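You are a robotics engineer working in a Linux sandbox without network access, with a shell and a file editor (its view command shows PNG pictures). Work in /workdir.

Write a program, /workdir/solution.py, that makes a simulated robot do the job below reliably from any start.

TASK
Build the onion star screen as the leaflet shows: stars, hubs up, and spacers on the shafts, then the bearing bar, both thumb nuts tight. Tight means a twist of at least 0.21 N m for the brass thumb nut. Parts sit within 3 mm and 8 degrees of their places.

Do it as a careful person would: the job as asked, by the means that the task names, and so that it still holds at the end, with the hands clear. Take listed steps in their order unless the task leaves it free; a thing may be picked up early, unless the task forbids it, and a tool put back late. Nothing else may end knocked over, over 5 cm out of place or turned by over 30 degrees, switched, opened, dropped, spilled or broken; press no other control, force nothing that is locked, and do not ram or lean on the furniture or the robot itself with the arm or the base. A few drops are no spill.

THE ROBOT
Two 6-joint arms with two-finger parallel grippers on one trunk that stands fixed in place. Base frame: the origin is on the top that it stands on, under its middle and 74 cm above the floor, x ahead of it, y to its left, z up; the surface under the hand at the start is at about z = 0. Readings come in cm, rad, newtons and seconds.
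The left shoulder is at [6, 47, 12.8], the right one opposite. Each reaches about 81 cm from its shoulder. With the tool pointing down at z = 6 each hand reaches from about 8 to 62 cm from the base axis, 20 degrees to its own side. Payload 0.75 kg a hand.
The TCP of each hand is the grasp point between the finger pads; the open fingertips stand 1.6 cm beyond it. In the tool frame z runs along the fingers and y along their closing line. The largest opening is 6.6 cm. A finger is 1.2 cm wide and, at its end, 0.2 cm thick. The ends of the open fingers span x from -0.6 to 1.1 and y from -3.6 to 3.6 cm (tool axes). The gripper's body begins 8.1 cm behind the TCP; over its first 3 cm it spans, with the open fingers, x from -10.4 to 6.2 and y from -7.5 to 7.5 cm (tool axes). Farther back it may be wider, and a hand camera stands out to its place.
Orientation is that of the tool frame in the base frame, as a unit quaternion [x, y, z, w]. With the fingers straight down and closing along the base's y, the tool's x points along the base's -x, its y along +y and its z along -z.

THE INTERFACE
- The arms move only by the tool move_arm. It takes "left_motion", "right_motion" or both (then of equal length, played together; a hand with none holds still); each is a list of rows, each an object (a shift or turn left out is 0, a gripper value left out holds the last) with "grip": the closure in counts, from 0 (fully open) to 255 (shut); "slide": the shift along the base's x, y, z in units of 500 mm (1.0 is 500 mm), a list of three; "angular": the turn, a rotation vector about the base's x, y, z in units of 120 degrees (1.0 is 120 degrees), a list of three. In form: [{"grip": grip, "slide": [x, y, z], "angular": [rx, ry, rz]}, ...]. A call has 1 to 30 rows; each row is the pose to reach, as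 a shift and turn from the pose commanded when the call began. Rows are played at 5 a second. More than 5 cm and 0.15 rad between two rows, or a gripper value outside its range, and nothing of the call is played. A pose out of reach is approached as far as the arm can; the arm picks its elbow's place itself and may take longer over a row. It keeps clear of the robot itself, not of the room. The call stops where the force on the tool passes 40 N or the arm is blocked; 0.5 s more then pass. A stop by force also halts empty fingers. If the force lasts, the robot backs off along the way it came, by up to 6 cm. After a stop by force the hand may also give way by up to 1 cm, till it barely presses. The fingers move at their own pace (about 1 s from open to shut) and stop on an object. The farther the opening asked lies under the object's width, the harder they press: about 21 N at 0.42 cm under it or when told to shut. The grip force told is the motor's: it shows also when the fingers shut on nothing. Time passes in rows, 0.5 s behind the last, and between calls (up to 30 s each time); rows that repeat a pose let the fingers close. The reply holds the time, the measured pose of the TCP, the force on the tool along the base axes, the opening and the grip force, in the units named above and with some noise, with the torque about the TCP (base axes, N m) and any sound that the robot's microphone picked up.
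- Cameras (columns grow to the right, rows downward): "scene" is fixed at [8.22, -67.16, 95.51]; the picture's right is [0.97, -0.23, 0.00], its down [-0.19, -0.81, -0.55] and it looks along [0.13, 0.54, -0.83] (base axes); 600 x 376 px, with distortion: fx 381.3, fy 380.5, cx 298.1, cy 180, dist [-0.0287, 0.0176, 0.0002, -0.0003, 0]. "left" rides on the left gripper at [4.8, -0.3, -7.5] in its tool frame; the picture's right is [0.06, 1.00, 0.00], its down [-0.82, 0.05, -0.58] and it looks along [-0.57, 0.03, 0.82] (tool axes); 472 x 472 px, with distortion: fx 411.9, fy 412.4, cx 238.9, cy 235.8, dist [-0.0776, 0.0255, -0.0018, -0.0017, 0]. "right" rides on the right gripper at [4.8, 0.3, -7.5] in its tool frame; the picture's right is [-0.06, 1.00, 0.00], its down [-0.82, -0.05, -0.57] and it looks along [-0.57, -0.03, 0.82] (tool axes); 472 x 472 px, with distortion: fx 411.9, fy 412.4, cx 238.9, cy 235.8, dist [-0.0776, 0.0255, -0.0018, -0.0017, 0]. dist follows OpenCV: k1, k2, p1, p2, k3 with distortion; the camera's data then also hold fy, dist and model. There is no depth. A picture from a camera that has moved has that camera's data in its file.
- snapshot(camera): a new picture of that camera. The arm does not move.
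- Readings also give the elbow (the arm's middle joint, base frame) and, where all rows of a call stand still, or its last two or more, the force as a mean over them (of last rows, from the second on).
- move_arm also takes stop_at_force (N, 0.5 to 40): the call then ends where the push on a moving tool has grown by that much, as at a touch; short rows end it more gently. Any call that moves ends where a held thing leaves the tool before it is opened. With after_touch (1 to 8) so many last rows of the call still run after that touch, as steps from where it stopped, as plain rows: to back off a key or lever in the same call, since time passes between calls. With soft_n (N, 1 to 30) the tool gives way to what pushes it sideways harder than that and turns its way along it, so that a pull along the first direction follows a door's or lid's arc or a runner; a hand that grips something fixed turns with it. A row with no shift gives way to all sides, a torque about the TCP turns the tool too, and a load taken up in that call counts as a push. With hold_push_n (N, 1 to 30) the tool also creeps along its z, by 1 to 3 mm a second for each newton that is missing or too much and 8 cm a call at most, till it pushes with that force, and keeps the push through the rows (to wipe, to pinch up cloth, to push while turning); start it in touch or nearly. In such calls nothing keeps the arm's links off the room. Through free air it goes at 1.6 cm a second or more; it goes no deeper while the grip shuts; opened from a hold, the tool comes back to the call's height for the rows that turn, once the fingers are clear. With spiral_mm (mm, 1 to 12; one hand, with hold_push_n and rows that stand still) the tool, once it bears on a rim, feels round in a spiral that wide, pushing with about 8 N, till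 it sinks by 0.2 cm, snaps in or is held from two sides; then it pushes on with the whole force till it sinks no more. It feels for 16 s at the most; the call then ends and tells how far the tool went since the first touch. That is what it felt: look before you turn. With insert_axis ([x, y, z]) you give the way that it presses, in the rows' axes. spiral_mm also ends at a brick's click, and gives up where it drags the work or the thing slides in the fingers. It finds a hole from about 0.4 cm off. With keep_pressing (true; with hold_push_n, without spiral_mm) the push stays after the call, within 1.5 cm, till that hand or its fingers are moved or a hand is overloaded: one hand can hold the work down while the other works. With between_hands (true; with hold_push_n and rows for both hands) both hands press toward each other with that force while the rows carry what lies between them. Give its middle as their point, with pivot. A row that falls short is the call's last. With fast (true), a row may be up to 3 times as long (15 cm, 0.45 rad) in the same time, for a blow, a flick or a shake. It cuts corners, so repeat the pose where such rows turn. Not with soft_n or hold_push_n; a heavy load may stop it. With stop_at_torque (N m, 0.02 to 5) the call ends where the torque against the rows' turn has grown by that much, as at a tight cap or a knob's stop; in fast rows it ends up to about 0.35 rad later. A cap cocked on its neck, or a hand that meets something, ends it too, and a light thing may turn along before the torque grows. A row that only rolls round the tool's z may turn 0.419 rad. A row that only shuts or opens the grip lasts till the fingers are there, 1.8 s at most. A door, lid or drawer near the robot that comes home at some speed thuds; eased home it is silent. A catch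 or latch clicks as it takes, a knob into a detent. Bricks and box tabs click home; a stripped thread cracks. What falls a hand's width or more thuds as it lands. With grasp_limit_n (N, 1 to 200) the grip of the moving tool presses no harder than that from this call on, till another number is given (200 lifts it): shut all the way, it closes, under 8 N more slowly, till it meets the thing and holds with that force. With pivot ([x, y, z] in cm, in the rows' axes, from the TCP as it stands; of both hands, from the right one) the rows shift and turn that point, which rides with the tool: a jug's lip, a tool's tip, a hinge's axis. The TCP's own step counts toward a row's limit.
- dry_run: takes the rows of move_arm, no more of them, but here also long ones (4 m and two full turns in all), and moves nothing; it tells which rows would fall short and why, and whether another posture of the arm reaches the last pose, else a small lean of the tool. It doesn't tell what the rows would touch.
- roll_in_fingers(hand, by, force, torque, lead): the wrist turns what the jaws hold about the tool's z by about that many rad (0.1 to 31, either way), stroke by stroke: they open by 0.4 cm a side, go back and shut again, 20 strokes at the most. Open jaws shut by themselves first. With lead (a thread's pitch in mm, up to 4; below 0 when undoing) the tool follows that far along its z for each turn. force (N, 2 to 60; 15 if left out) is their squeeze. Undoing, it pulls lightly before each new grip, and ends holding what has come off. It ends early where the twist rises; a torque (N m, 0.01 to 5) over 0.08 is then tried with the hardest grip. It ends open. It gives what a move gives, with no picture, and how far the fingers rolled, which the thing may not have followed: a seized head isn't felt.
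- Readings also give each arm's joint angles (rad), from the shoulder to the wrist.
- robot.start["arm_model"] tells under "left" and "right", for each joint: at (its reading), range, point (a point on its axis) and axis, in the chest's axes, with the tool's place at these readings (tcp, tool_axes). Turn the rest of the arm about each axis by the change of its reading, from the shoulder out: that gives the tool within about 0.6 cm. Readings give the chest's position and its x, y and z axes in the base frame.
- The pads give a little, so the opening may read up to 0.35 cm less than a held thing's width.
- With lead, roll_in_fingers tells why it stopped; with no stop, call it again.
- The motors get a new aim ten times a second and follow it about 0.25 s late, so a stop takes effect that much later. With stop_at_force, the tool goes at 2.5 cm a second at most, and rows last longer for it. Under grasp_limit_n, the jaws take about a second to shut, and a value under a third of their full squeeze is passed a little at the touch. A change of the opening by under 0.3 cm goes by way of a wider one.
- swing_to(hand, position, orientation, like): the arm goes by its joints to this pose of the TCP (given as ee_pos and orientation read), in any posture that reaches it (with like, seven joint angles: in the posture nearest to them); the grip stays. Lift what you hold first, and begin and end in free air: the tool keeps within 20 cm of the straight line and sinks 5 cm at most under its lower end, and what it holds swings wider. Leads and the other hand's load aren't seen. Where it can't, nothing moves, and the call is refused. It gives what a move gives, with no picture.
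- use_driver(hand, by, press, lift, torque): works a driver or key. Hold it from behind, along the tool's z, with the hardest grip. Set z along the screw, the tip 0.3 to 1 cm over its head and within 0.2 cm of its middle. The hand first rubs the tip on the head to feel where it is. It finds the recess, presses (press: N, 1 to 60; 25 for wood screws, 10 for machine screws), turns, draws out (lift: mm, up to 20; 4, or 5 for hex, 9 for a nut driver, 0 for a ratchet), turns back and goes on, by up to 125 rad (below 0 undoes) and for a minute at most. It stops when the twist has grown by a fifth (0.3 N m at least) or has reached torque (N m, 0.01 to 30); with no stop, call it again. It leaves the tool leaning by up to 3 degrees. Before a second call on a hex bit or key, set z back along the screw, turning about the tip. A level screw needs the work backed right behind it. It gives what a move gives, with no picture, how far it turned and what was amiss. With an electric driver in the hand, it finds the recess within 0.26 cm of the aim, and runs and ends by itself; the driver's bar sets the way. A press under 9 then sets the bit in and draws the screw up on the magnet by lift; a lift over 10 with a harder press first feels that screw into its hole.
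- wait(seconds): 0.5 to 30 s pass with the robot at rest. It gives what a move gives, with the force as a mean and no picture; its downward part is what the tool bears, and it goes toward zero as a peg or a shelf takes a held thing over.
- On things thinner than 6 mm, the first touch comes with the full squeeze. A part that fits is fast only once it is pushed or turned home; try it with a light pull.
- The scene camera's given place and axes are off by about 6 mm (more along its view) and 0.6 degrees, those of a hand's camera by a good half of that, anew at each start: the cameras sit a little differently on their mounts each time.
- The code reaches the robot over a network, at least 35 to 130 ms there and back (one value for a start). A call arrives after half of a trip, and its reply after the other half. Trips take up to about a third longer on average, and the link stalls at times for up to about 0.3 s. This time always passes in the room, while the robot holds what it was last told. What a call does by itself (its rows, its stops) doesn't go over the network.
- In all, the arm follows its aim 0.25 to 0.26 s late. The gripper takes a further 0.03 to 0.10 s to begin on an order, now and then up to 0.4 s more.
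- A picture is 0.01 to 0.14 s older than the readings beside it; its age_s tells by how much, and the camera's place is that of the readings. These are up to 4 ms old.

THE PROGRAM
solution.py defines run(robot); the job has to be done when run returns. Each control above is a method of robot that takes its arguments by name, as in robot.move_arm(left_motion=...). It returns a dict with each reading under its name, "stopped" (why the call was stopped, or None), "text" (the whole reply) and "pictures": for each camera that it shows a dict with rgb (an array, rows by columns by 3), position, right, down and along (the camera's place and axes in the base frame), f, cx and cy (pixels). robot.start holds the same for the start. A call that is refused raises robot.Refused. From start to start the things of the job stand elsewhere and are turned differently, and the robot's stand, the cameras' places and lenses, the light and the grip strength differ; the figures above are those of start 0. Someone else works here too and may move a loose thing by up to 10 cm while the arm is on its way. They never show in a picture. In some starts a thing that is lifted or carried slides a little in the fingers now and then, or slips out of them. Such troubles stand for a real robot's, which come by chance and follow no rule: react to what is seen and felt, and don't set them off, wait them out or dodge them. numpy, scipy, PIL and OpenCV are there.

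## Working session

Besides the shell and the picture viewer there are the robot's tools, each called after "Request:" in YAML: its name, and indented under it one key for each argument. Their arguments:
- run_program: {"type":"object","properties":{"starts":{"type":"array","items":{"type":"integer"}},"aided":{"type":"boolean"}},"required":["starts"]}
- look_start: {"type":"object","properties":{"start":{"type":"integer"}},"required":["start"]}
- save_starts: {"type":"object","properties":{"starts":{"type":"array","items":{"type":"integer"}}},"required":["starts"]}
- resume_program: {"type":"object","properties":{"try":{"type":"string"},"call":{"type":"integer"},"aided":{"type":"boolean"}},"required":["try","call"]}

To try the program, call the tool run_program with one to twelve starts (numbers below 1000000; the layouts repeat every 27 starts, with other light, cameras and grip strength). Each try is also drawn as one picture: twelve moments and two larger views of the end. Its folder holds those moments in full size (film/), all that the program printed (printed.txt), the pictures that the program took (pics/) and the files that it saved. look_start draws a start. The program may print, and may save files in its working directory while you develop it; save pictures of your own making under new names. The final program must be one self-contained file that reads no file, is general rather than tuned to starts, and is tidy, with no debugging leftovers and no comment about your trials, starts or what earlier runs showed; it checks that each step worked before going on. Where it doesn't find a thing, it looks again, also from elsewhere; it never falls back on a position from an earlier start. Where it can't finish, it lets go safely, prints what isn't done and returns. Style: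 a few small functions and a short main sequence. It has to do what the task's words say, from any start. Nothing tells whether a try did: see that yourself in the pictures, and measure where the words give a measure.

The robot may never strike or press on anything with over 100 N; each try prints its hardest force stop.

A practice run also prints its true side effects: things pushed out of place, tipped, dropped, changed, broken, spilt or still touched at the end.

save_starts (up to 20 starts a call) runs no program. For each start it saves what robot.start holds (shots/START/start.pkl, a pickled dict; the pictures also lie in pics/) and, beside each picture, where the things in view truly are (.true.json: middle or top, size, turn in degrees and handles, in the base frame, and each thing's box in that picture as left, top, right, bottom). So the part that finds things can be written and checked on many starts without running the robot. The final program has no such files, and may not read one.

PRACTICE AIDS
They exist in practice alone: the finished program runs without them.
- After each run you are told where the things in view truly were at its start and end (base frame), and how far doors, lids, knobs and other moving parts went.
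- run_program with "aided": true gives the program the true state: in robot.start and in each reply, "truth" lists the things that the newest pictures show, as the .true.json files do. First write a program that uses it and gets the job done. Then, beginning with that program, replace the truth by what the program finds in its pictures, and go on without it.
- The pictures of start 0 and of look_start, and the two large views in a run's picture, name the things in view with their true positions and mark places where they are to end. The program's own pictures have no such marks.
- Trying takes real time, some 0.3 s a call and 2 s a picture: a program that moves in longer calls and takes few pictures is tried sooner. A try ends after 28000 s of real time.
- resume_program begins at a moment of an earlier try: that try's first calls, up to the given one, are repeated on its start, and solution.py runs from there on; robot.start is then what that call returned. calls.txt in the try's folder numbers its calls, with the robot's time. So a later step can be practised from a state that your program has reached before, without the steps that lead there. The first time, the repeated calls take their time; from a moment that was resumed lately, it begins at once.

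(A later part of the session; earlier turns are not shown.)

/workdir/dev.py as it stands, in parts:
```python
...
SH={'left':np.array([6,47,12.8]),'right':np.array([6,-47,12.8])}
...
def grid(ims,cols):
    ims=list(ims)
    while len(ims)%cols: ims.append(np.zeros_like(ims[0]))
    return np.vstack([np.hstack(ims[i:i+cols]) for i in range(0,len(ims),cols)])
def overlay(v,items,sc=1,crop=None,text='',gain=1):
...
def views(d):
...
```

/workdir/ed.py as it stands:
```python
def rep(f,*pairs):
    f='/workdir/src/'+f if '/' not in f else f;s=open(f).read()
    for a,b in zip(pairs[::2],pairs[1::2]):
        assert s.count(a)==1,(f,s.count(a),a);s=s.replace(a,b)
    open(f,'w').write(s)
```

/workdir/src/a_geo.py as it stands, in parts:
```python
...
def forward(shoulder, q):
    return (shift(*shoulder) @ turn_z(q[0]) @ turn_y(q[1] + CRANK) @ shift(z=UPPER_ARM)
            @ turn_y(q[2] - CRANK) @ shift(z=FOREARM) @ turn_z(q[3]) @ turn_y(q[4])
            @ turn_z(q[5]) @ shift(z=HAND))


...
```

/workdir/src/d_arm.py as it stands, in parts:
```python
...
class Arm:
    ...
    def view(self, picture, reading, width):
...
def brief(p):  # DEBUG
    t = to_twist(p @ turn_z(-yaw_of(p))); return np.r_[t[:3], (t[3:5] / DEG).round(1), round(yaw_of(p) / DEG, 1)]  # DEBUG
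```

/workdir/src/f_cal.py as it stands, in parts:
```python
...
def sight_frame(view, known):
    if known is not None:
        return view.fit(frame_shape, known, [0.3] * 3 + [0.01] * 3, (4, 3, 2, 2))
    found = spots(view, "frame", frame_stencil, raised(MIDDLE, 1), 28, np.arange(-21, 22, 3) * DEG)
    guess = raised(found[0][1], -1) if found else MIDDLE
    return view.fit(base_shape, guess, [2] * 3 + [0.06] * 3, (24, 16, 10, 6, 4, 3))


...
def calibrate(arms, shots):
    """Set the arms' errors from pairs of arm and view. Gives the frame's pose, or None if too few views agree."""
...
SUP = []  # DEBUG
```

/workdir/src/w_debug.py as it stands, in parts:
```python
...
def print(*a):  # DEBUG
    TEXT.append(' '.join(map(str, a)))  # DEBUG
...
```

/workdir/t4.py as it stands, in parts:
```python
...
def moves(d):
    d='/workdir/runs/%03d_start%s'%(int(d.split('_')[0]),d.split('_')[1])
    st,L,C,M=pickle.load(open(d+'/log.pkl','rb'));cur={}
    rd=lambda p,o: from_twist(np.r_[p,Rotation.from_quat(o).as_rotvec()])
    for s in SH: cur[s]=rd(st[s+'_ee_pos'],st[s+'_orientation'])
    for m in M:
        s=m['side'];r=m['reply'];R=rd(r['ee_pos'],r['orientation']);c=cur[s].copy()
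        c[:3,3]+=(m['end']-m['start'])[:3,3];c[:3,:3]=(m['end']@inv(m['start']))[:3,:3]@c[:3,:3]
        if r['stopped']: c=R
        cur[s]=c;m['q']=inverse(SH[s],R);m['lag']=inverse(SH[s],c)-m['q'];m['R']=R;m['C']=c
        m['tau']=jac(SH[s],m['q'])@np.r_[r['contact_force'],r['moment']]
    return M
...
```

Request:
run_program:
  starts: [3,6,7,8,9,10,14,22]

```text
start 3: the program ran to its end; ended at 1462 s after 778 calls; force stops 0; side effects: none; picture: runs/025_start3/film.png
truly, at the start (base frame, cm): cleaning star middle [15.1, 31.1, 1.1], turned -48.0 degrees; hex spacer middle [40.8, -23.1, 1.1], turned -42.0 degrees; cleaning star middle [20.6, -34.1, 1.1], turned -116.0 degrees; hex spacer middle [40.1, -6.9, 1.1], turned -138.0 degrees; cleaning star middle [37.4, 15.2, 1.1], turned -79.0 degrees; hex spacer middle [28.4, 10.4, 1.1], turned -67.0 degrees; cleaning star middle [48.3, -42.2, 1.1], turned -166.0 degrees; hex spacer middle [58.8, -31.2, 1.1], turned -83.0 degrees; cleaning star middle [9.9, 12.7, 1.1], turned -116.0 degrees; hex spacer middle [43.0, -17.6, 1.1], turned -75.0 degrees; cleaning star middle [33.7, -41.3, 1.1], turned -161.0 degrees; hex spacer middle [40.5, 6.3, 1.1], turned -7.0 degrees; cleaning star middle [20.5, -16.0, 1.1], turned 166.0 degrees; hex spacer middle [50.1, -18.1, 1.1], turned 80.0 degrees; cleaning star middle [30.4, 31.7, 1.1], turned 105.0 degrees; bearing bar middle [48.4, 18.2, 1.8], turned -91.0 degrees
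truly, at the end (base frame, cm): cleaning star middle [32.5, -0.1, 7.3], turned 92.0 degrees; cleaning star middle [32.5, -6.0, 5.1], turned -90.0 degrees; cleaning star middle [32.5, -0.1, 11.6], turned -90.0 degrees; cleaning star middle [32.5, -6.0, 9.4], turned -91.0 degrees; cleaning star middle [32.5, -11.9, 11.6], turned 151.0 degrees; cleaning star middle [32.5, -0.1, 2.9], turned 90.0 degrees; bearing bar middle [32.5, -6.1, 13.4], turned -90.0 degrees; brass thumb nut middle [32.5, 5.8, 14.6], turned -40.0 degrees; wooden rest middle [48.4, 18.2, 0.7], turned -91.0 degrees
Trying again: the thumb nut isn't in the fingers.
ALL DONE

start 6: the program ran to its end; ended at 1327 s after 733 calls; force stops 0; side effects: none; picture: runs/025_start6/film.png
truly, at the start (base frame, cm): cleaning star middle [17.5, 35.5, 1.1], turned 74.0 degrees; hex spacer middle [45.5, -6.4, 1.1], turned 44.0 degrees; cleaning star middle [23.8, -24.5, 1.1], turned -175.0 degrees; hex spacer middle [11.8, -4.0, 1.1], turned 180.0 degrees; cleaning star middle [37.7, 23.9, 1.1], turned -100.0 degrees; hex spacer middle [50.0, -38.0, 1.1], turned -135.0 degrees; cleaning star middle [51.2, -46.5, 1.1], turned -84.0 degrees; hex spacer middle [40.3, -21.2, 1.1], turned -120.0 degrees; cleaning star middle [13.9, 10.6, 1.1], turned 168.0 degrees; hex spacer middle [26.4, 2.1, 1.1], turned -164.0 degrees; cleaning star middle [36.6, -46.0, 1.1], turned 105.0 degrees; hex spacer middle [37.7, 11.8, 1.1], turned -44.0 degrees; cleaning star middle [40.9, -30.0, 1.1], turned 175.0 degrees; hex spacer middle [48.9, -20.6, 1.1], turned -48.0 degrees; cleaning star middle [35.6, 38.2, 1.1], turned -25.0 degrees; bearing bar middle [48.1, 19.5, 1.8], turned -87.0 degrees
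truly, at the end (base frame, cm): cleaning star middle [32.5, -0.1, 7.3], turned -29.0 degrees; cleaning star middle [32.5, -11.9, 11.6], turned -150.0 degrees; cleaning star middle [32.5, -6.0, 5.1], turned -150.0 degrees; cleaning star middle [32.5, -11.9, 2.9], turned -30.0 degrees; cleaning star middle [32.5, -0.1, 11.6], turned 150.0 degrees; cleaning star middle [32.5, -6.0, 9.4], turned 151.0 degrees; hex spacer middle [32.5, -0.1, 5.1], turned -30.0 degrees; cleaning star middle [32.5, -11.9, 7.3], turned -151.0 degrees; cleaning star middle [32.5, -0.1, 2.9], turned -90.0 degrees; bearing bar middle [32.5, -5.9, 13.4], turned -90.0 degrees; brass thumb nut middle [32.5, -17.8, 14.6], turned 58.0 degrees; brass thumb nut middle [32.5, 5.8, 14.6], turned -80.0 degrees; wooden rest middle [48.1, 19.5, 0.7], turned -87.0 degrees
ALL DONE

start 7: the program ran to its end; ended at 1330 s after 708 calls; force stops 0; side effects: none; picture: runs/025_start7/film.png
truly, at the start (base frame, cm): cleaning star middle [20.2, 43.6, 1.1], turned 41.0 degrees; hex spacer middle [39.3, -5.8, 1.1], turned -6.0 degrees; cleaning star middle [18.5, -6.2, 1.1], turned 111.0 degrees; hex spacer middle [21.3, 8.6, 1.1], turned 35.0 degrees; cleaning star middle [33.7, 31.9, 1.1], turned -19.0 degrees; hex spacer middle [34.4, 7.6, 1.1], turned 90.0 degrees; cleaning star middle [38.3, -39.6, 1.1], turned -36.0 degrees; cleaning star middle [6.3, 18.7, 1.1], turned 82.0 degrees; hex spacer middle [30.1, 20.7, 1.1], turned -42.0 degrees; cleaning star middle [16.6, -35.1, 1.1], turned 9.0 degrees; hex spacer middle [40.9, 4.7, 1.1], turned 35.0 degrees; cleaning star middle [32.9, -20.4, 1.1], turned 112.0 degrees; hex spacer middle [12.3, 3.9, 1.1], turned 27.0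 degrees; cleaning star middle [39.1, 49.9, 1.1], turned 6.0 degrees; bearing bar middle [43.7, 26.5, 1.8], turned -88.0 degrees; brass thumb nut middle [34.1, -30.2, 0.8], turned -78.0 degrees
truly, at the end (base frame, cm): cleaning star middle [27.5, 9.9, 7.3], turned -29.0 degrees; cleaning star middle [27.5, -1.9, 11.6], turned 150.0 degrees; cleaning star middle [27.5, 4.0, 5.1], turned -30.0 degrees; cleaning star middle [27.5, -1.9, 2.9], turned 30.0 degrees; cleaning star middle [27.5, 9.9, 11.6], turned 87.0 degrees; cleaning star middle [27.5, 4.0, 9.4], turned 30.0 degrees; cleaning star middle [27.5, -1.9, 7.3], turned 150.0 degrees; cleaning star middle [27.5, 9.9, 2.9], turned -30.0 degrees; bearing bar middle [27.5, 4.1, 13.4], turned -90.0 degrees; brass thumb nut middle [27.5, -7.8, 14.6], turned -83.0 degrees; brass thumb nut middle [27.5, 15.8, 14.6], turned -82.0 degrees; wooden rest middle [43.7, 26.5, 0.7], turned -88.0 degrees
ALL DONE

start 8: the program ran to its end; ended at 926 s after 528 calls; force stops 0; side effects: none; picture: runs/025_start8/film.png
truly, at the start (base frame, cm): cleaning star middle [17.7, 34.3, 1.1], turned 78.0 degrees; hex spacer middle [40.3, 9.6, 1.1], turned 8.0 degrees; cleaning star middle [19.2, -6.2, 1.1], turned -161.0 degrees; hex spacer middle [14.8, -15.0, 1.1], turned -167.0 degrees; cleaning star middle [46.4, -9.0, 1.1], turned 168.0 degrees; hex spacer middle [18.2, 14.4, 1.1], turned 143.0 degrees; cleaning star middle [52.6, -47.5, 1.1], turned 70.0 degrees; hex spacer middle [22.2, -23.5, 1.1], turned -164.0 degrees; cleaning star middle [22.0, 5.8, 1.1], turned 171.0 degrees; hex spacer middle [29.9, 15.6, 1.1], turned -22.0 degrees; cleaning star middle [31.0, -45.3, 1.1],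 turned 163.0 degrees; hex spacer middle [37.6, 15.7, 1.1], turned -121.0 degrees; cleaning star middle [36.7, -32.7, 1.1], turned 162.0 degrees; hex spacer middle [47.1, -27.5, 1.1], turned 133.0 degrees; cleaning star middle [36.7, 31.8, 1.1], turned -48.0 degrees; bearing bar middle [49.7, 17.9, 1.8], turned -90.0 degrees
truly, at the end (base frame, cm): cleaning star middle [32.5, -0.1, 7.3], turned 90.0 degrees; cleaning star middle [32.5, -11.9, 11.6], turned 150.0 degrees; cleaning star middle [32.5, -6.0, 5.1], turned -150.0 degrees; cleaning star middle [32.5, -11.9, 2.9], turned 150.0 degrees; cleaning star middle [32.5, -0.1, 11.6], turned 149.0 degrees; cleaning star middle [32.5, -6.0, 9.4], turned -147.0 degrees; cleaning star middle [32.5, -11.9, 7.3], turned -151.0 degrees; cleaning star middle [32.5, -0.1, 2.9], turned -90.0 degrees; bearing bar middle [32.4, -6.1, 13.4], turned -90.0 degrees; brass thumb nut middle [46.4, -35.1, 0.8], turned -129.0 degrees; brass thumb nut middle [56.2, -33.5, 0.8], turned 72.0 degrees; star screen leaflet middle [63.9, -6.0, 13.3], turned -90.0 degrees; wooden rest middle [49.7, 17.9, 0.7], turned -90.0 degrees
Trying again: the orange star has moved.
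Trying again: the orange star isn't in the fingers.
Trying again: there is no free way for the arm.
Trying again: no bearing bar can be reached.
    work(Counting(robot))  # DEBUG
    ~~~~^^^^^^^^^^^^^^^^^
  File "solution.py", line 1307, in work
    fill(bench, seat)
    ~~~~^^^^^^^^^^^^^
  File "solution.py", line 1301, in fill
    raise Trouble(f"a {seat.kind.name} couldn't be fitted")
<run_path>.Trouble: a bearing bar couldn't be fitted

start 9: the program ran to its end; ended at 1112 s after 629 calls; force stops 0; side effects: none; picture: runs/025_start9/film.png
truly, at the start (base frame, cm): cleaning star middle [24.9, 49.4, 1.1], turned -17.0 degrees; hex spacer middle [18.9, 13.4, 1.1], turned 12.0 degrees; cleaning star middle [17.6, 0.2, 1.1], turned 101.0 degrees; hex spacer middle [47.7, -15.1, 1.1], turned -8.0 degrees; cleaning star middle [38.4, 31.8, 1.1], turned -49.0 degrees; hex spacer middle [43.1, 10.4, 1.1], turned -173.0 degrees; cleaning star middle [10.1, -34.1, 1.1], turned 13.0 degrees; hex spacer middle [40.4, 2.0, 1.1], turned -173.0 degrees; cleaning star middle [19.9, 28.9, 1.1], turned -60.0 degrees; hex spacer middle [61.8, 33.9, 1.1], turned 35.0 degrees; cleaning star middle [34.9, -26.7, 1.1], turned 125.0 degrees; hex spacer middle [35.8, 20.4, 1.1], turned 88.0 degrees; cleaning star middle [29.1, -14.8, 1.1], turned 87.0 degrees; hex spacer middle [39.1, -5.7, 1.1], turned -129.0 degrees; cleaning star middle [39.0, 46.9, 1.1], turned -160.0 degrees; bearing bar middle [49.5, 29.5, 1.8], turned -90.0 degrees
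truly, at the end (base frame, cm): cleaning star middle [32.5, 9.9, 2.9], turned -90.0 degrees; cleaning star middle [32.5, -1.9, 11.6], turned 90.0 degrees; hex spacer middle [32.5, -1.9, 9.4], turned 30.0 degrees; cleaning star middle [32.5, 4.0, 5.1], turned -90.0 degrees; hex spacer middle [32.5, 4.0, 7.3], turned 153.0 degrees; cleaning star middle [32.5, -1.9, 7.3], turned 90.0 degrees; hex spacer middle [32.5, 4.0, 2.9], turned 90.0 degrees; cleaning star middle [32.5, 9.9, 11.6], turned 30.0 degrees; hex spacer middle [32.5, 9.9, 5.1], turned -30.0 degrees; cleaning star middle [32.5, 4.0, 9.4], turned 150.0 degrees; hex spacer middle [32.5, 9.9, 9.4], turned 89.0 degrees; cleaning star middle [32.5, -1.9, 2.9], turned 30.0 degrees; hex spacer middle [32.5, -1.9, 5.1], turned 90.0 degrees; cleaning star middle [32.5, 9.9, 7.3], turned 150.0 degrees; bearing bar middle [32.4, 4.0, 13.4], turned -90.0 degrees; brass thumb nut middle [59.6, -26.5, 0.8], turned 40.0 degrees
Trying again: the spacer isn't where it was.
Trying again: the thumb nut can't be taken as planned.
Trying again: the thumb nut can't be taken as planned.
Trying again: no thumb nut can be reached.
n
    work(Counting(robot))  # DEBUG
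    ~~~~^^^^^^^^^^^^^^^^^
  File "solution.py", line 1307, in work
    fill(bench, seat)
    ~~~~^^^^^^^^^^^^^
  File "solution.py", line 1301, in fill
    raise Trouble(f"a {seat.kind.name} couldn't be fitted")
<run_path>.Trouble: a thumb nut couldn't be fitted

start 10: the program ran to its end; ended at 136 s after 68 calls; force stops 0; side effects: none; picture: runs/025_start10/film.png
truly, at the start (base frame, cm): cleaning star middle [31.1, 45.3, 1.1], turned 33.0 degrees; hex spacer middle [37.0, 15.4, 1.1], turned 122.0 degrees; cleaning star middle [16.6, -11.5, 1.1], turned 99.0 degrees; hex spacer middle [21.8, 20.1, 1.1], turned -180.0 degrees; cleaning star middle [34.0, 27.0, 1.1], turned -56.0 degrees; hex spacer middle [36.1, 1.3, 1.1], turned -48.0 degrees; cleaning star middle [32.2, -35.7, 1.1], turned 93.0 degrees; hex spacer middle [38.3, -5.4, 1.1], turned 55.0 degrees; cleaning star middle [12.1, 4.0, 1.1], turned -12.0 degrees; hex spacer middle [43.7, 10.9, 1.1], turned -44.0 degrees; cleaning star middle [20.6, -26.3, 1.1], turned 166.0 degrees; hex spacer middle [36.9, 9.2, 1.1], turned -51.0 degrees; cleaning star middle [34.8, -15.8, 1.1], turned -26.0 degrees; hex spacer middle [59.1, -26.6, 1.1], turned -90.0 degrees; cleaning star middle [17.6, 30.8, 1.1], turned -8.0 degrees; bearing bar middle [44.5, 29.5, 1.8], turned -90.0 degrees
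truly, at the end (base frame, cm): cleaning star middle [31.1, 45.3, 1.1], turned 33.0 degrees; hex spacer middle [37.0, 15.4, 1.1], turned 122.0 degrees; cleaning star middle [16.6, -11.5, 1.1], turned 99.0 degrees; hex spacer middle [21.8, 20.1, 1.1], turned -180.0 degrees; cleaning star middle [34.0, 27.0, 1.1], turned -56.0 degrees; hex spacer middle [36.1, 1.3, 1.1], turned -48.0 degrees; cleaning star middle [32.2, -35.7, 1.1], turned 93.0 degrees; hex spacer middle [38.3, -5.4, 1.1], turned 55.0 degrees; cleaning star middle [12.1, 4.0, 1.1], turned -12.0 degrees; cleaning star middle [20.6, -26.3, 1.1], turned 166.0 degrees; hex spacer middle [36.9, 9.2, 1.1], turned -51.0 degrees; cleaning star middle [34.8, -15.8, 1.1], turned -26.0 degrees; hex spacer middle [59.1, -26.6, 1.1], turned -90.0 degrees; cleaning star middle [17.6, 30.8, 1.1], turned -8.0 degrees; bearing bar middle [44.5, 29.5, 1.8], turned -90.0 degrees; brass thumb nut middle [43.3, 0.0, 0.8], turned -96.0 degrees
, n)(**k); CALLS[0] += 1; return reply  # DEBUG
           ~~~~~~~~~~~~^^
Refused: row 1 steps farther than a row can; nothing moved

start 14: the program ran to its end; ended at 1373 s after 755 calls; force stops 0; side effects: none; picture: runs/025_start14/film.png
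truly, at the start (base frame, cm): cleaning star middle [7.9, 32.3, 1.1], turned 120.0 degrees; hex spacer middle [13.9, 22.1, 1.1], turned -120.0 degrees; cleaning star middle [14.7, -24.4, 1.1], turned -86.0 degrees; hex spacer middle [13.4, -0.8, 1.1], turned -67.0 degrees; cleaning star middle [38.4, 12.2, 1.1], turned -45.0 degrees; hex spacer middle [24.9, -24.0, 1.1], turned 100.0 degrees; cleaning star middle [40.0, -35.6, 1.1], turned 72.0 degrees; hex spacer middle [49.1, -42.9, 1.1], turned 6.0 degrees; cleaning star middle [23.3, 12.2, 1.1], turned -178.0 degrees; hex spacer middle [40.5, -3.1, 1.1], turned -7.0 degrees; cleaning star middle [17.4, -37.1, 1.1], turned 93.0 degrees; hex spacer middle [20.2, -11.8, 1.1], turned 32.0 degrees; cleaning star middle [44.7, -24.2, 1.1], turned -167.0 degrees; hex spacer middle [50.5, -4.5, 1.1], turned -93.0 degrees; cleaning star middle [60.8, 27.4, 1.1], turned 77.0 degrees; bearing bar middle [49.5, 19.5, 1.8], turned -90.0 degrees
truly, at the end (base frame, cm): cleaning star middle [32.5, -0.1, 2.9], turned -30.0 degrees; hex spacer middle [32.5, -0.1, 5.1], turned -90.0 degrees; cleaning star middle [32.5, -6.0, 5.1], turned -30.0 degrees; cleaning star middle [32.5, -11.9, 2.9], turned 90.0 degrees; cleaning star middle [32.5, -0.1, 11.6], turned -149.0 degrees; cleaning star middle [32.5, -6.0, 9.4], turned 90.0 degrees; cleaning star middle [32.5, -11.9, 11.6], turned -150.0 degrees; cleaning star middle [32.5, -0.1, 7.3], turned 30.0 degrees; bearing bar middle [32.5, -6.0, 13.4], turned -90.0 degrees; brass thumb nut middle [32.5, 5.8, 14.6], turned -163.0 degrees; wooden rest middle [49.5, 19.5, 0.7], turned -90.0 degrees
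Trying again: the spacer isn't where it was.
ALL DONE

start 22: the program ran to its end; ended at 1392 s after 746 calls; force stops 0; side effects: none; picture: runs/025_start22/film.png
truly, at the start (base frame, cm): cleaning star middle [18.2, 20.8, 1.1], turned 78.0 degrees; hex spacer middle [42.3, -31.8, 1.1], turned -155.0 degrees; cleaning star middle [3.2, -15.1, 1.1], turned 110.0 degrees; hex spacer middle [57.9, -31.3, 1.1], turned -166.0 degrees; cleaning star middle [30.2, 16.3, 1.1], turned 5.0 degrees; hex spacer middle [11.9, -23.7, 1.1], turned -111.0 degrees; cleaning star middle [35.1, -47.3, 1.1], turned -17.0 degrees; hex spacer middle [40.3, -14.8, 1.1], turned -21.0 degrees; cleaning star middle [13.0, -1.4, 1.1], turned -161.0 degrees; hex spacer middle [35.8, 0.2, 1.1], turned -47.0 degrees; cleaning star middle [22.7, -47.7, 1.1], turned 130.0 degrees; hex spacer middle [20.9, -17.0, 1.1], turned -98.0 degrees; cleaning star middle [32.4, -31.9, 1.1], turned 31.0 degrees; hex spacer middle [34.8, -15.6, 1.1], turned 12.0 degrees; cleaning star middle [30.5, 29.1, 1.1], turned -118.0 degrees; bearing bar middle [43.6, 20.0, 1.8], turned -92.0 degrees
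truly, at the end (base frame, cm): cleaning star middle [27.5, -0.1, 7.3], turned 90.0 degrees; cleaning star middle [27.5, -11.9, 11.6], turned 90.0 degrees; cleaning star middle [27.5, -6.0, 5.1], turned -30.0 degrees; hex spacer middle [27.5, -0.1, 9.4], turned -90.0 degrees; cleaning star middle [27.5, -11.9, 2.9], turned 30.0 degrees; cleaning star middle [27.5, -0.1, 11.6], turned 154.0 degrees; cleaning star middle [27.5, -6.0, 9.4], turned -150.0 degrees; cleaning star middle [27.5, -11.9, 7.3], turned 90.0 degrees; hex spacer middle [27.5, -0.1, 5.1], turned 89.0 degrees; cleaning star middle [27.5, -0.1, 2.9], turned -150.0 degrees; bearing bar middle [27.4, -5.9, 13.4], turned -90.0 degrees; brass thumb nut middle [27.5, 5.8, 14.6], turned 117.0 degrees; brass thumb nut middle [27.5, -17.8, 14.6], turned -2.0 degrees; wooden rest middle [43.7, 20.0, 0.7], turned -92.0 degrees
Trying again: the orange star has moved.
Trying again: the arm was stopped on its way.
ALL DONE
```

```bash
cd /workdir; for k in 3 8 22; do echo "#### $k"; grep -B7 -A3 "Trying" runs/025_start$k/log.txt | grep -v CHECK | cut -c1-200; done
```

```text
#### 3
  [149] inspect [13.93, 18.07, -0.06, -0.0, -0.0, -1.2] moved [-0.07, 0.07, -0.06] 0.89
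  [149] plan left 0.5 heading -81.25 tilt 0.0
  [149] settle 1 [[0.04, 0.04, 0.06]]
  [150] pre [0.01, 0.03, 0.04, 0.0, 0.0, -0.1] 0.96
  [150] down [0.02, 0.09, 0.0] [0.0, -1.2, 3.8]
  [151] hold [-0.55, 0.0, -0.14, 0.0, -0.9, 7.4] sup 0.14 w 0.0 20.4
Trying again: the thumb nut isn't in the fingers.
  [152] seek left [[14.0, 17.9, -0.2]] missing 0
== thumb nut [11.8 13.8] from [14.  17.9]  t 1205.3
#### 8
  [42] seated [0.02, 0.09, 0.03, 0.1, -0.2, -0.4] 0.87
== orange star [5.9 1.8] from [17.8 34.1]  t 216.2
  [43] inspect [17.75, 34.11, 0.19, 0.1, -0.0, 47.1] moved [-0.01, 0.06, -0.02] 0.67
  [43] plan left 4.69 heading 97.05 tilt 20.0
  [43] settle 2 [[-0.03, 0.02, -0.01]]
  [44] pre [-0.09, 0.07, -0.0, -0.0, -0.0, 0.2] 0.0
Trying again: the orange star has moved.
  [45] seek left [[22.7, 31.5, -0.1]] missing 0
== orange star [5.9 1.8] from [36.7 31.5]  t 243.3
--
  [120] inspect [21.94, 5.5, 0.12, -0.0, 0.0, 20.5] moved [0.04, -0.09, 0.03] 0.76
  [120] plan right 0.01 heading 80.46 tilt 15.0
  [120] settle 1 [[-0.09, 0.08, 0.25]]
  [121] pre [0.01, -0.0, -0.06, -0.1, -0.0, -0.2] 0.91
  [121] down [-0.15, 0.04, 0.43] [0.0, 0.6, 3.0]
  [122] hold [-0.07, 0.05, -0.03, -1.0, 0.4, 0.0] sup 0.0 w 0.0 22.4
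Trying again: the orange star isn't in the fingers.
  [123] seek right [[21.7, 5.5, 0.0]] missing 0
== orange star [ 5.9 10.6] from [21.7  5.5]  t 818.4
--
  [135] hold [0.03, -0.0, 0.03, 0.1, -4.0, -0.3] sup 0.75 w 3.98 29.0
  [135] settle 8 [[0.32, 0.14, 0.46], [0.17, 0.14, 0.33]]
  [136] hold [-0.01, 0.0, 0.01, 0.1, -0.1, 0.0] sup 0.74 w 3.98 28.6
  [136] sink 14.47 [-0.02, -0.01, -0.28, 0.0, -0.2, 0.1] [11.6, -21.8, 1.6] 3.1
  [136] sink 13.94 [-0.02, -0.06, 0.04, 0.1, -0.2, 0.0] [10.5, -17.0, 3.3] 3.1
  [136] sink 13.4 [-0.04, 0.05, -0.37, 0.4, -0.0, 0.1] [10.0, -14.0, -0.7] 3.1
  [136] sink 12.87 [-0.03, 0.0, 0.12, -0.0, -0.3, 0.1] [10.1, -18.0, 3.9] 3.1
Trying again: there is no free way for the arm.
Trying again: no bearing bar can be reached.
Traceback (most recent call last):
  File "solution.py", line 1337, in run
#### 22
  [36] seated [-0.03, -0.02, -0.07, -0.0, -0.0, -0.0] 0.53
== orange star [-5.9  1.8] from [ 34.9 -47.2]  t 171.5
  [37] inspect [34.88, -47.23, 0.07, -0.0, 0.1, 13.5] moved [-0.02, -0.01, 0.01] 0.78
  [37] plan right 1.61 heading 13.51 tilt 8.0
  [37] settle 1 [[0.02, 0.13, 0.01]]
  [38] pre [0.0, 0.0, 0.0, 0.0, 0.0, 0.0] 0.0
Trying again: the orange star has moved.
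  [39] seek right [[33.0, -51.9, 0.0]] missing 0
== orange star [-5.9  1.8] from [ 33.  -51.9]  t 187.1
--
  [124] inspect [42.67, 20.4, 1.47, 0.3, -0.0, -1.5] moved [-0.0, 0.18, 0.14] 0.8
  [124] plan left 3.41 heading -91.45 tilt 20.0
  [124] settle 3 [[-0.13, -0.15, -0.06]]
  [125] pre [0.08, -0.05, -0.06, 0.0, -0.0, 0.0] 0.98
  [125] down [-0.24, -0.12, 0.05] [0.7, -1.0, 3.3]
  [126] hold [0.0, -0.2, -0.01, -0.1, 0.2, -0.1] sup 0.92 w 3.96 32.8
STOP left row 9 (left hand): the held thing left the tool 810.3 [39.11  7.26 10.32] [ 8.3 -6.3 -1. ]
Trying again: the arm was stopped on its way.
  [127] seek left [[42.2, 17.7, 1.4]] missing 0
== bearing bar [ 0. 13.] from [42.2 17.7]  t 813.6
```

```bash
cd /workdir && for k in 9 14; do echo "#### $k"; grep -B3 -A3 "Trying" runs/025_start$k/log.txt | cut -c1-160; done; echo "### 10"; grep -v "\^\^" runs/025_start10/log.txt | cut -c1-140 | head -30
```

```text
#### 9
  [84] seated [-0.04, 0.05, 0.02, -0.1, -0.0, 0.0] 0.74
== spacer [-5.9  8.4] from [ 47.7 -15.9]  t 560.9
CHECK 9 spacer call 315
Trying again: the spacer isn't where it was.
CHECK 10 trouble call 318
== spacer [-5.9  8.4] from [42.7 -9.2]  t 571.3
CHECK 11 spacer call 318
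--
== thumb nut [-11.8  13.8] from [ 44.2 -28.1]  t 868.9
CHECK 18 thumb nut call 502
  [128] inspect [44.04, -28.3, -0.35, 0.0, 0.0, 7.3] moved [-0.11, -0.17, -0.08] 0.89
Trying again: the thumb nut can't be taken as planned.
CHECK 19 trouble call 505
== thumb nut [-11.8  13.8] from [ 59.3 -27.4]  t 876.4
CHECK 20 thumb nut call 505
  [129] inspect [59.19, -27.54, -0.44, 0.0, 0.0, -0.2] moved [-0.09, -0.09, -0.09] 0.92
Trying again: the thumb nut can't be taken as planned.
CHECK 21 trouble call 507
== thumb nut [-11.8  13.8] from [ 44.  -28.3] VIA [ 36. -34.] t 879.9
CHECK 22 thumb nut call 507
--
  [149] settle 4 [[0.04, -0.02, 0.07]]
  [149] nut [-0.02, -0.1, -0.16, -0.0, 0.2, 0.8] 0.94 w 2.74
STOP right row 4 (right hand): the torque grew by the amount asked 1109.6 [32.59 -8.22 15.6 ] [-1.1  0.4  1.3]
Trying again: no thumb nut can be reached.
CHECK 25 trouble call 629
Traceback (most recent call last):
  File "solution.py", line 1337, in run
#### 14
  [66] seated [-0.05, 0.07, -0.07, 0.2, 0.1, -0.4] 0.83
== spacer [0.  6.2] from [50.9 -4.2]  t 418.3
CHECK 6 spacer call 225
Trying again: the spacer isn't where it was.
CHECK 7 trouble call 228
  [68] seek right [[47.7, 3.8, -0.4]] missing 0
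== spacer [0.  6.2] from [13.6 -0.8]  t 433.2
### 10
cal [27.15  4.16] 1.2 misses [2.7 3.2 3.5 5.2] 16
  [30] leaflet [48.8, 8.0, 0.0, 0.0, 0.0, 1.0] found [6, 2, 7, 2, 1]
== spacer [0.  1.8] from [35.8  1.7]  t 99.2
CHECK 0 spacer call 64
  [31] inspect [35.86, 1.64, -0.2, 0.0, 0.0, 43.1] moved [0.01, -0.11, 0.06] 0.78
  [31] plan left 2.83 heading -26.91 tilt 0.0
Traceback (most recent call last):
  File "solution.py", line 1337, in run
    work(Counting(robot))  # DEBUG
  File "solution.py", line 1307, in work
    fill(bench, seat)
  File "solution.py", line 1293, in fill
    carry_out(bench, plan)
  File "solution.py", line 1267, in carry_out
    plan = approach(bench, plan)
  File "solution.py", line 1033, in approach
    travel(bench, arm, [raised(plan.grasp, HOVER + 0.6)], hand_body(kind.width + ROOM_TO_GRASP))
  File "solution.py", line 976, in travel
    if not arm.move(*way, opening=opening):
  File "solution.py", line 455, in move
    return self.play(self.line(poses, stride), **options)
  File "solution.py", line 420, in play
    self.note(self.robot.move_arm(**{self.side + "_motion": rows}, **options))
  File "solution.py", line 1318, in g
    reply = getattr(s.r, n)(**k); CALLS[0] += 1; return reply  # DEBUG
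Refused: row 1 steps farther than a row can; nothing moved
```

```bash
cd /workdir && export OMP_NUM_THREADS=1 && head -qn1 runs/02[015]_*/log.txt; cat > t9.py <<'EOF'
from dev import *
def recal(d):
    V=views(d);arms=list(V.arms.values());shots=[]
    for i in list(range(8))+list(range(15,23)):
        v=V[i];shots.append((v.arm,v))
    for a in arms: a.errors=np.zeros(18)
    SUP.clear();F=calibrate(arms,shots);return F,arms,shots
if __name__=='__main__':
    F,arms,shots=recal(sys.argv[1]);print(np.array(SUP)[:,0].reshape(-1,16).round(2))
    for a in arms: print(a.errors)
    ims=[]
    for a,s in shots:
        v=a.view(s.picture,s.reading,s.width);f=sight_frame(v,F);ims.append(overlay(v,[(frame_shape,f.pose)],0.8,text='%.2f'%f.support));print(brief(inv(F)@f.pose),round(f.support,2))
    cv2.imwrite('view/a.png',grid(ims,4))
EOF
python t9.py 25_10
```

```text
cal [32.35 -5.89] 0.36 misses [2.2 3.4 3.8 4.1] 16
cal [32.5   4.38] 0.23 misses [2.1 3.  3.  3.1] 16
cal [32.03  3.76] -0.34 misses [1.8 2.2 2.5 3.1] 16
cal [32.04  4.23] 0.63 misses [2.5 3.  3.  3.9] 16
cal [32.42 -6.09] -0.03 misses [1.9 2.3 2.3 2.7] 16
cal [32.72 -5.94] 0.33 misses [1.4 1.7 2.3 2.8] 16
cal [32.76 -5.94] 0.43 misses [2.8 3.9 4.7 5. ] 16
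cal [32.78  3.67] -0.13 misses [1.9 2.9 3.1 4.3] 16
cal [27.15  4.16] 1.2 misses [2.7 3.2 3.5 5.2] 16
cal [32.83 -5.85] 0.39 misses [2.3 2.8 3.  3.2] 16
cal [26.93 -5.98] 0.7 misses [2.5 3.9 4.  4. ] 16
cal [32.19 -5.98] -0.09 misses [1.9 2.6 2.8 2.9] 16
cal [32.88 -6.13] 0.29 misses [2.  3.1 3.2 3.8] 16
cal [27.28  4.02] -0.17 misses [2.3 4.  4.  4.2] 16
cal [32.34 -6.33] -0.39 misses [1.5 2.  2.1 3.5] 16
cal [32.62  3.47] -0.83 misses [2.  3.4 3.5 4.5] 16
cal [27.15  4.16] 1.19 misses [2.7 3.2 3.8 5.1] 16
[[0.84 0.79 0.83 0.77 0.77 0.94 0.86 0.78 0.89 0.9  0.91 0.67 0.13 0.89 0.9  0.1 ]
 [0.77 0.78 0.85 0.82 0.66 0.91 0.85 0.77 0.77 0.84 0.86 0.79 0.81 0.85 0.85 0.82]
 [0.77 0.78 0.85 0.82 0.65 0.91 0.85 0.77 0.78 0.85 0.86 0.79 0.8  0.85 0.85 0.82]]
[ 0.025  0.003 -0.009 -0.016  0.062  0.02  -0.     0.001  0.003 -0.001 -0.     0.     0.223  0.198  0.21  -0.001 -0.004 -0.003]
[ 0.045  0.007  0.001 -0.095 -0.035  0.006 -0.003  0.001  0.001  0.001 -0.002 -0.001  0.167 -0.502  0.847 -0.002 -0.    -0.   ]
[-0.006  0.034  0.058  0.1   -0.    -0.1  ] 0.77
[-0.022  0.006 -0.033 -0.1   -0.2    0.   ] 0.78
[-0.002 -0.013 -0.011 -0.     0.     0.   ] 0.85
[-0.056 -0.121 -0.123 -0.1    0.2    0.   ] 0.82
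[ 0.011  0.162  0.108  0.1   -0.2   -0.1  ] 0.65
[-0.017 -0.082 -0.023 -0.1    0.     0.1  ] 0.91
[0.001 0.031 0.035 0.1   0.    0.1  ] 0.85
[ 0.034  0.06  -0.005  0.1   -0.1   -0.   ] 0.77
[ 0.011 -0.041 -0.03   0.    -0.     0.   ] 0.78
[ 0.013  0.017 -0.034  0.1    0.1    0.1  ] 0.85
[-0.007  0.075 -0.035  0.     0.    -0.   ] 0.86
[-0.038  0.033 -0.058  0.2    0.2   -0.1  ] 0.79
[-0.101 -0.345  0.373 -0.1    0.2   -0.   ] 0.81
[ 0.039  0.     0.125  0.1   -0.     0.1  ] 0.85
[-0.014 -0.019  0.057 -0.     0.2   -0.   ] 0.85
[ 0.01   0.005 -0.036  0.    -0.1   -0.   ] 0.82
```

View /workdir/view/a.png

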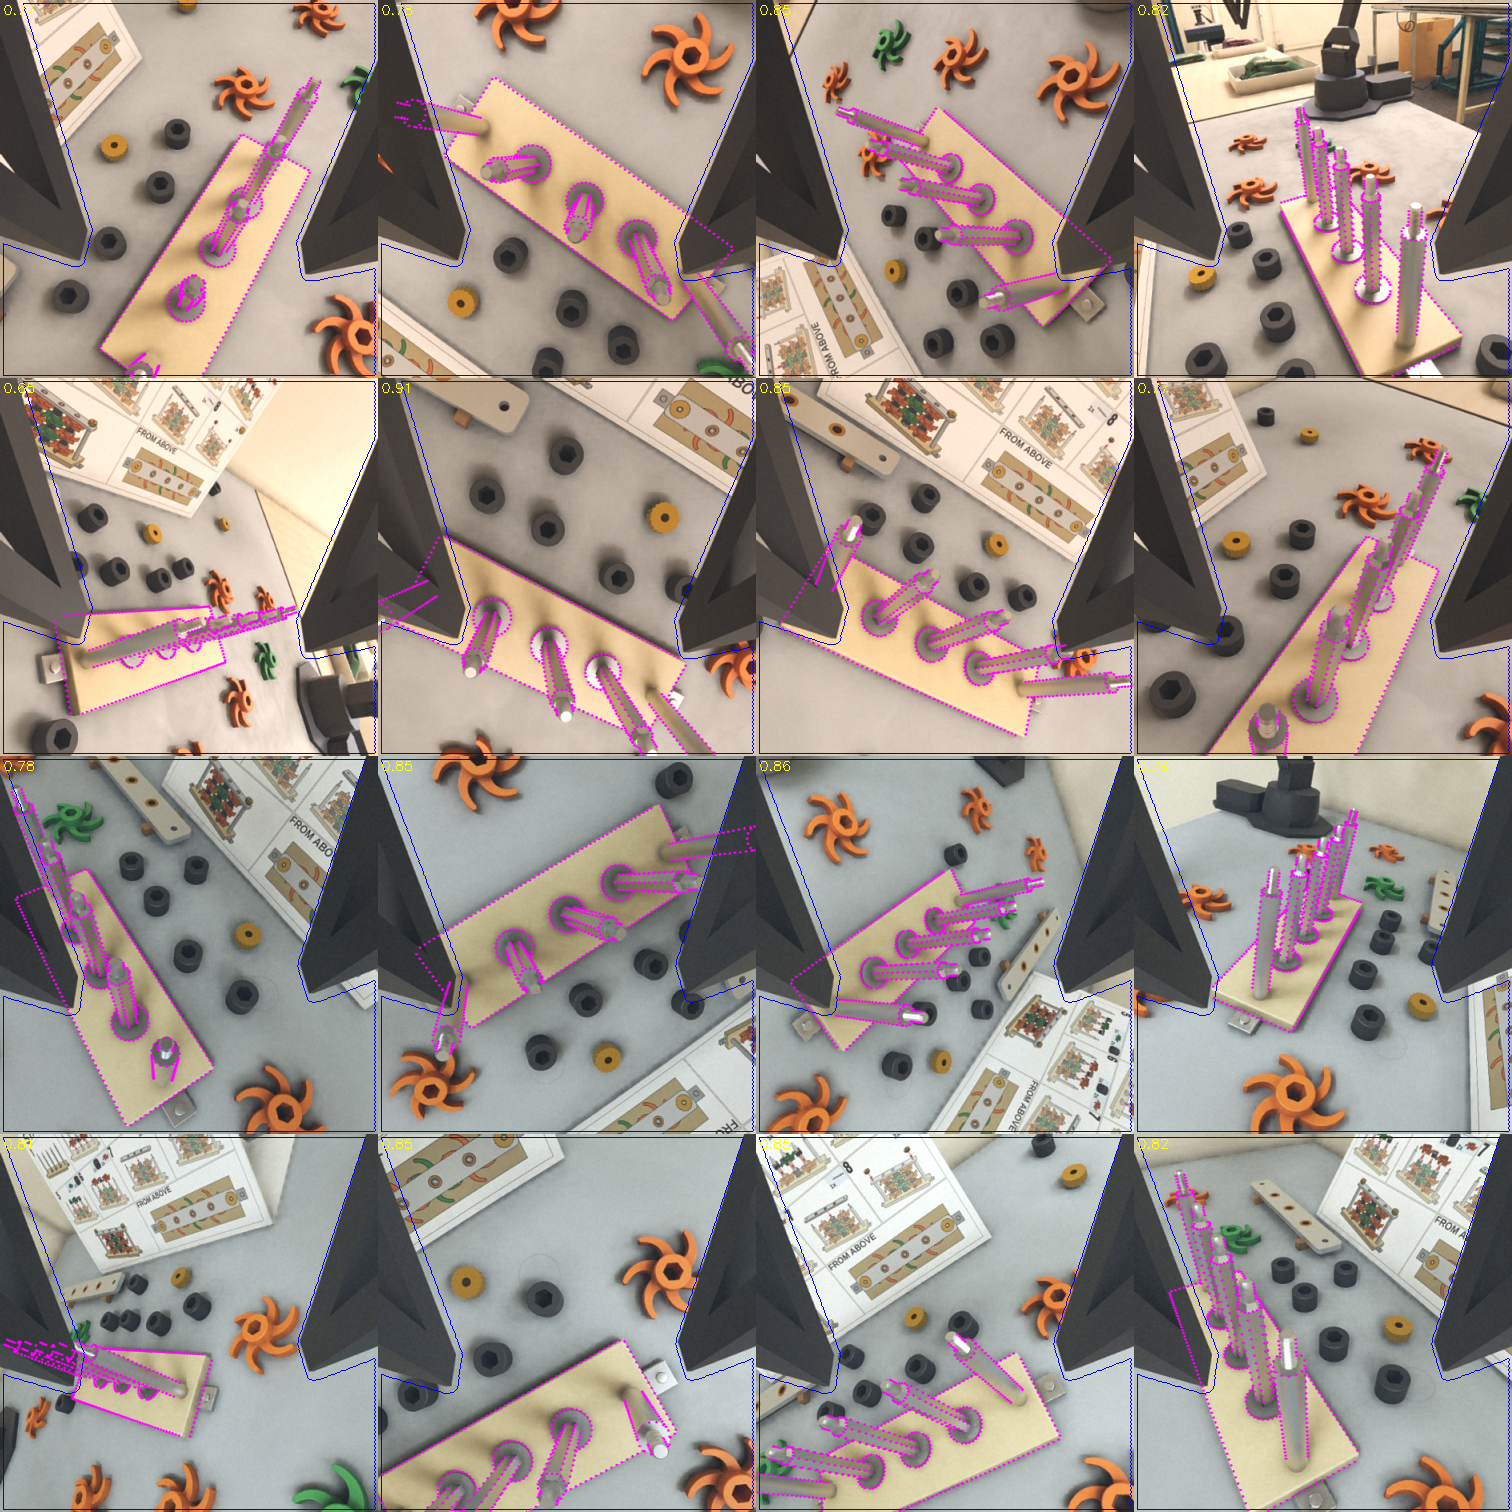

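```bash
cd /workdir && export OMP_NUM_THREADS=1 && grep -A12 "== bearing" runs/025_start8/log.txt | cut -c1-150; python - <<'EOF'
from t4 import *
M=moves('25_8')
for m in M[-16:]:
    r=m['reply'];print(r['time'],m['tag'][1],'goal',m['goal'].round(2),'j-goal',((m['joints']-m['goal'])*1e3).round(0),(forward(SH['left'],m['joints'])-forward(SH['left'],m['goal']))[:3,3].round(2),r['contact_force'])
for k in (3,6,7,8,9,14,22):
    print(k,'settles',np.bincount([int(l.split()[2]) for l in open('runs/025_start%d/log.txt'%k) if ' settle ' in l]))
EOF
```

```text
== bearing bar [ 0. 13.] from [49.7 17.5]  t 863.6
CHECK 19 bearing bar call 485
  [130] inspect [49.7, 17.5, 1.46, 0.2, -0.0, -0.5] moved [0.02, 0.05, 0.05] 0.86
  [130] plan left 2.38 heading -90.47 tilt 20.0
  [130] settle 1 [[0.01, -0.02, -0.21]]
  [131] pre [0.0, 0.01, -0.03, -0.0, -0.0, 0.0] 0.97
  [131] down [-0.01, 0.0, -0.24] [1.5, -0.4, 3.2]
  [132] hold [0.05, 0.04, -0.01, -0.0, -0.3, 0.2] sup 0.94 w 3.98 29.1
  [133] hold [-0.03, 0.01, 0.03, 0.4, -0.4, -0.1] sup 0.74 w 3.98 29.0
  [133] settle 8 [[-0.29, -0.01, -0.33], [-0.07, -0.02, -0.32]]
  [134] hold [-0.0, 0.0, 0.0, -0.0, -0.1, -0.0] sup 0.74 w 3.98 29.3
  [134] sink 14.47 [-0.19, -0.0, -0.09, 0.0, -0.1, -0.3] [10.2, -18.2, 1.8] 2.5
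  [134] sink 13.94 [-0.07, -0.0, 0.25, -0.1, -0.2, -0.1] [8.2, -14.5, 5.0] 2.5
902.9 put_over goal [-1.05  0.69  0.74 -0.17  1.42  0.52] j-goal [ -1.   6. -29.   4.  20.  -9.] [ 0.   -0.06  0.55] [-8.7, 16.6, -7.8]
904.8 travel goal [-1.05  0.69  0.74 -0.17  1.42  0.52] j-goal [ -2.   9. -29.   5.  19. -10.] [ 0.04 -0.08  0.34] [0.2, 0.3, -2.9]
906.6 settle goal [-1.07  0.76  0.62 -0.14  1.52  0.5 ] j-goal [-1.  7. -2.  1. -1. -1.] [-0.03 -0.08 -0.36] [11.6, -19.8, 5.0]
908.2 settle goal [-1.07  0.76  0.62 -0.14  1.52  0.5 ] j-goal [  5.  -5.  22.  -8. -15.   9.] [ 0.1   0.09 -0.34] [12.0, -20.5, 4.1]
909.9 settle goal [-1.07  0.76  0.62 -0.14  1.52  0.5 ] j-goal [ -3.  -6.  20.   6. -10.  -4.] [-0.09  0.07 -0.3 ] [11.3, -21.6, 2.2]
911.6 settle goal [-1.07  0.76  0.62 -0.14  1.52  0.5 ] j-goal [ 3. -8.  3. -4. -2. -2.] [0.08 0.07 0.37] [9.6, -16.6, 2.7]
913.2 settle goal [-1.07  0.76  0.62 -0.14  1.52  0.5 ] j-goal [ -4.  11. -37.   3.  26.   2.] [-0.14 -0.12  0.51] [7.0, -13.7, 3.2]
914.9 settle goal [-1.07  0.76  0.62 -0.14  1.52  0.5 ] j-goal [  4.   1.  20.  -3. -12.   5.] [ 0.11  0.11 -0.65] [12.3, -22.7, 3.1]
916.5 settle goal [-1.07  0.76  0.62 -0.14  1.52  0.5 ] j-goal [-5.  1.  4.  5. -3. -1.] [-0.17 -0.1  -0.18] [11.2, -22.2, 2.5]
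918.1 settle goal [-1.07  0.76  0.62 -0.14  1.52  0.5 ] j-goal [  7.  -0. -11.  -6.   9.  -2.] [0.25 0.15 0.39] [9.7, -15.5, 3.1]
919.8 lower goal [-1.07  0.76  0.67 -0.14  1.48  0.5 ] j-goal [ -2.  -4.  18.   4. -14.  -1.] [-0.02 -0.01 -0.28] [11.6, -21.8, 1.6]
920.8 lower goal [-1.07  0.75  0.69 -0.14  1.46  0.5 ] j-goal [-2.  2. -5.  4.  2. -2.] [-0.02 -0.06  0.04] [10.5, -17.0, 3.3]
921.9 lower goal [-1.07  0.75  0.72 -0.14  1.44  0.51] j-goal [-2.  1. 10.  4. -6. -2.] [-0.04  0.04 -0.37] [10.0, -14.0, -0.7]
922.9 lower goal [-1.07  0.74  0.74 -0.14  1.42  0.51] j-goal [-2. -5.  5.  5. -3. -4.] [-0.04  0.01  0.12] [10.1, -18.0, 3.9]
924.5 let_go goal [-1.07  0.74  0.74 -0.14  1.42  0.51] j-goal [-5. -4.  2.  6. -4. -4.] [-0.15 -0.1   0.16] [8.4, -15.5, 2.1]
925.8 let_go goal [-1.07  0.8   0.51 -0.14  1.6   0.49] j-goal [ -4.  -7. -10.  -0.   2.  -0.] [-0.19 -0.13  0.72] [-8.0, 15.7, -7.0]
3 settles [ 0 25 13  8  3  3  3  1  7]
6 settles [ 0 33 16  7  8  0  1  0  1]
7 settles [ 0 38 15  7  3  0  2]
8 settles [ 0 10 13  4  4  0  1  0  3]
9 settles [ 0 21  9  7  4  4  0  0  3]
14 settles [ 0 22 15 15  4  5  1  1  1]
22 settles [ 0 31 14  8  5  1  3  0  3]
```

```bash
cd /workdir && export OMP_NUM_THREADS=1 && python - <<'EOF'
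from ed import rep
rep('./t4.py',"c[:3,:3]=(m['end']@inv(m['start']))[:3,:3]@c[:3,:3]","c[:3,:3]=c[:3,:3]@(inv(m['start'])@m['end'])[:3,:3]")
from t4 import *
for d in ('25_3','25_6','25_7','25_8','25_9','25_14','25_22'):
  M=moves(d)
  for s in SH:
    m=[x for x in M if x['side']==s]
    P=[(a,b) for a,b in zip(m,m[1:]) if a['tag'][1]==b['tag'][1]=='settle']
    dl=np.array([b['lag']-a['lag'] for a,b in P])*1e3;dw=np.array([b['way']-a['way'] for a,b in P])
    k=(dl*dw).sum(0)/((dw*dw).sum(0)+1e-9)
    T=[x for x in m if x['tag'][1] in('travel','survey') and not x['reply']['stopped']]
    L=np.array([x['lag'] for x in T])*1e3;W=np.array([x['way'] for x in T])
    f=np.array([np.linalg.lstsq(np.c_[W[:,j],np.ones(len(W))],L[:,j],rcond=None)[0] for j in range(6)])
    print(d,s[0],len(P),'settle lag',k.round(1),'sd',(dl-k*dw).std(0).round(1),'| travel',f[:,0].round(1),'sd',(L-W*f[:,0]).std(0).round(1))
EOF
```

```text
25_3 l 60 settle lag [1.  9.1 0.  1.1 0.  2.7] sd [2.  3.1 8.6 2.5 7.6 3.7] | travel [-1.1  9.2  8.4  2.   7.6  0.4] sd [ 6.4  9.7 11.8 10.2 12.6 13.1]
25_3 r 60 settle lag [0.7 0.  0.  0.4 0.  0.5] sd [2.  2.7 6.3 2.9 5.1 4. ] | travel [-0.1  6.9  6.2  3.   4.8  4.5] sd [ 6.9 11.8 13.5  9.7 12.5 12.1]
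25_6 l 43 settle lag [1.6 9.1 0.  1.2 0.  1.1] sd [2.1 3.6 6.3 4.1 5.7 6.3] | travel [ 0.1 10.1  7.  -0.6  5.6  0.6] sd [ 7.3 10.8 13.4 11.9 13.6 14.2]
25_6 r 23 settle lag [ 2.5 12.4  0.   1.5  0.   0.6] sd [1.4 2.7 5.4 2.4 3.7 4. ] | travel [-0.2  8.8  7.6  0.9  2.6  0.3] sd [ 5.9  9.  13.8  9.7 12.6 11.7]
25_7 l 12 settle lag [2.1 0.  0.  1.6 0.  2.3] sd [3.  2.6 4.2 4.  3.7 4.5] | travel [ 0.7  6.8  8.8 -0.4  4.7 -0.7] sd [5.4 8.  8.6 8.8 8.1 9. ]
25_7 r 36 settle lag [ 1.3 21.8  0.   0.4  0.   1.4] sd [1.8 2.6 5.4 3.5 5.1 4.8] | travel [ 0.3 10.9  9.1  0.4  3.4  2.3] sd [ 9.2 12.6 18.7 12.6 17.8 15.1]
25_8 l 38 settle lag [ 0.7 14.5  0.  -0.9  0.   2.2] sd [ 1.5  3.8 11.9  2.7  8.   5.6] | travel [-2.8 12.8 10.4  3.8  7.5  4.3] sd [ 7.3 14.6 14.3 10.9 14.8 14.2]
25_8 r 21 settle lag [ 1.9 40.7  0.   0.   0.  -2.9] sd [3.2 3.2 5.3 4.8 4.  6.6] | travel [1.3 6.8 6.2 1.7 3.4 1.5] sd [ 4.9  9.5 12.5  7.4 10.2 10. ]
25_9 l 19 settle lag [ 1.4  0.   0.  -0.6  0.  -0.2] sd [2.6 3.7 7.9 3.4 6.7 5.7] | travel [1.3 8.1 6.4 0.6 4.9 0.7] sd [ 5.1  9.3 11.1  7.  10.5  9.3]
25_9 r 53 settle lag [ 1.1 10.8  0.   0.6  0.   0.8] sd [3.1 4.1 8.4 4.5 6.8 6.3] | travel [1.2 9.7 7.2 1.5 2.9 2.3] sd [ 5.3  9.4 10.5  7.5  7.7  7.7]
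25_14 l 50 settle lag [ 1.4 10.5  0.   1.3  0.   0.7] sd [2.2 3.3 8.7 3.5 7.9 4.8] | travel [0.7 9.1 8.4 0.3 7.  1.3] sd [ 6.3 10.3 12.9  9.8 12.5 12.8]
25_14 r 45 settle lag [ 1.7  0.   0.   0.7  0.  -0.2] sd [3.2 3.1 6.3 3.1 5.  5.7] | travel [-1.   8.7  7.6  0.6  2.7 -1.3] sd [ 5.7 10.8 15.8  7.7 13.  11.7]
25_22 l 59 settle lag [ 0.7 11.5  0.   1.2  0.   0.8] sd [2.1 3.4 7.4 3.1 6.8 4.5] | travel [-1.3 11.7  4.8  4.4  3.8  3.4] sd [11.4 14.2 15.5 18.7 14.8 19.4]
25_22 r 26 settle lag [2.1 0.  0.  0.7 0.  1.9] sd [3.1 3.3 7.1 3.9 6.8 5.5] | travel [ 0.8  7.7  6.6 -0.3  4.4  2.3] sd [ 7.6 11.3 11.8 10.3 11.1 13.4]
```

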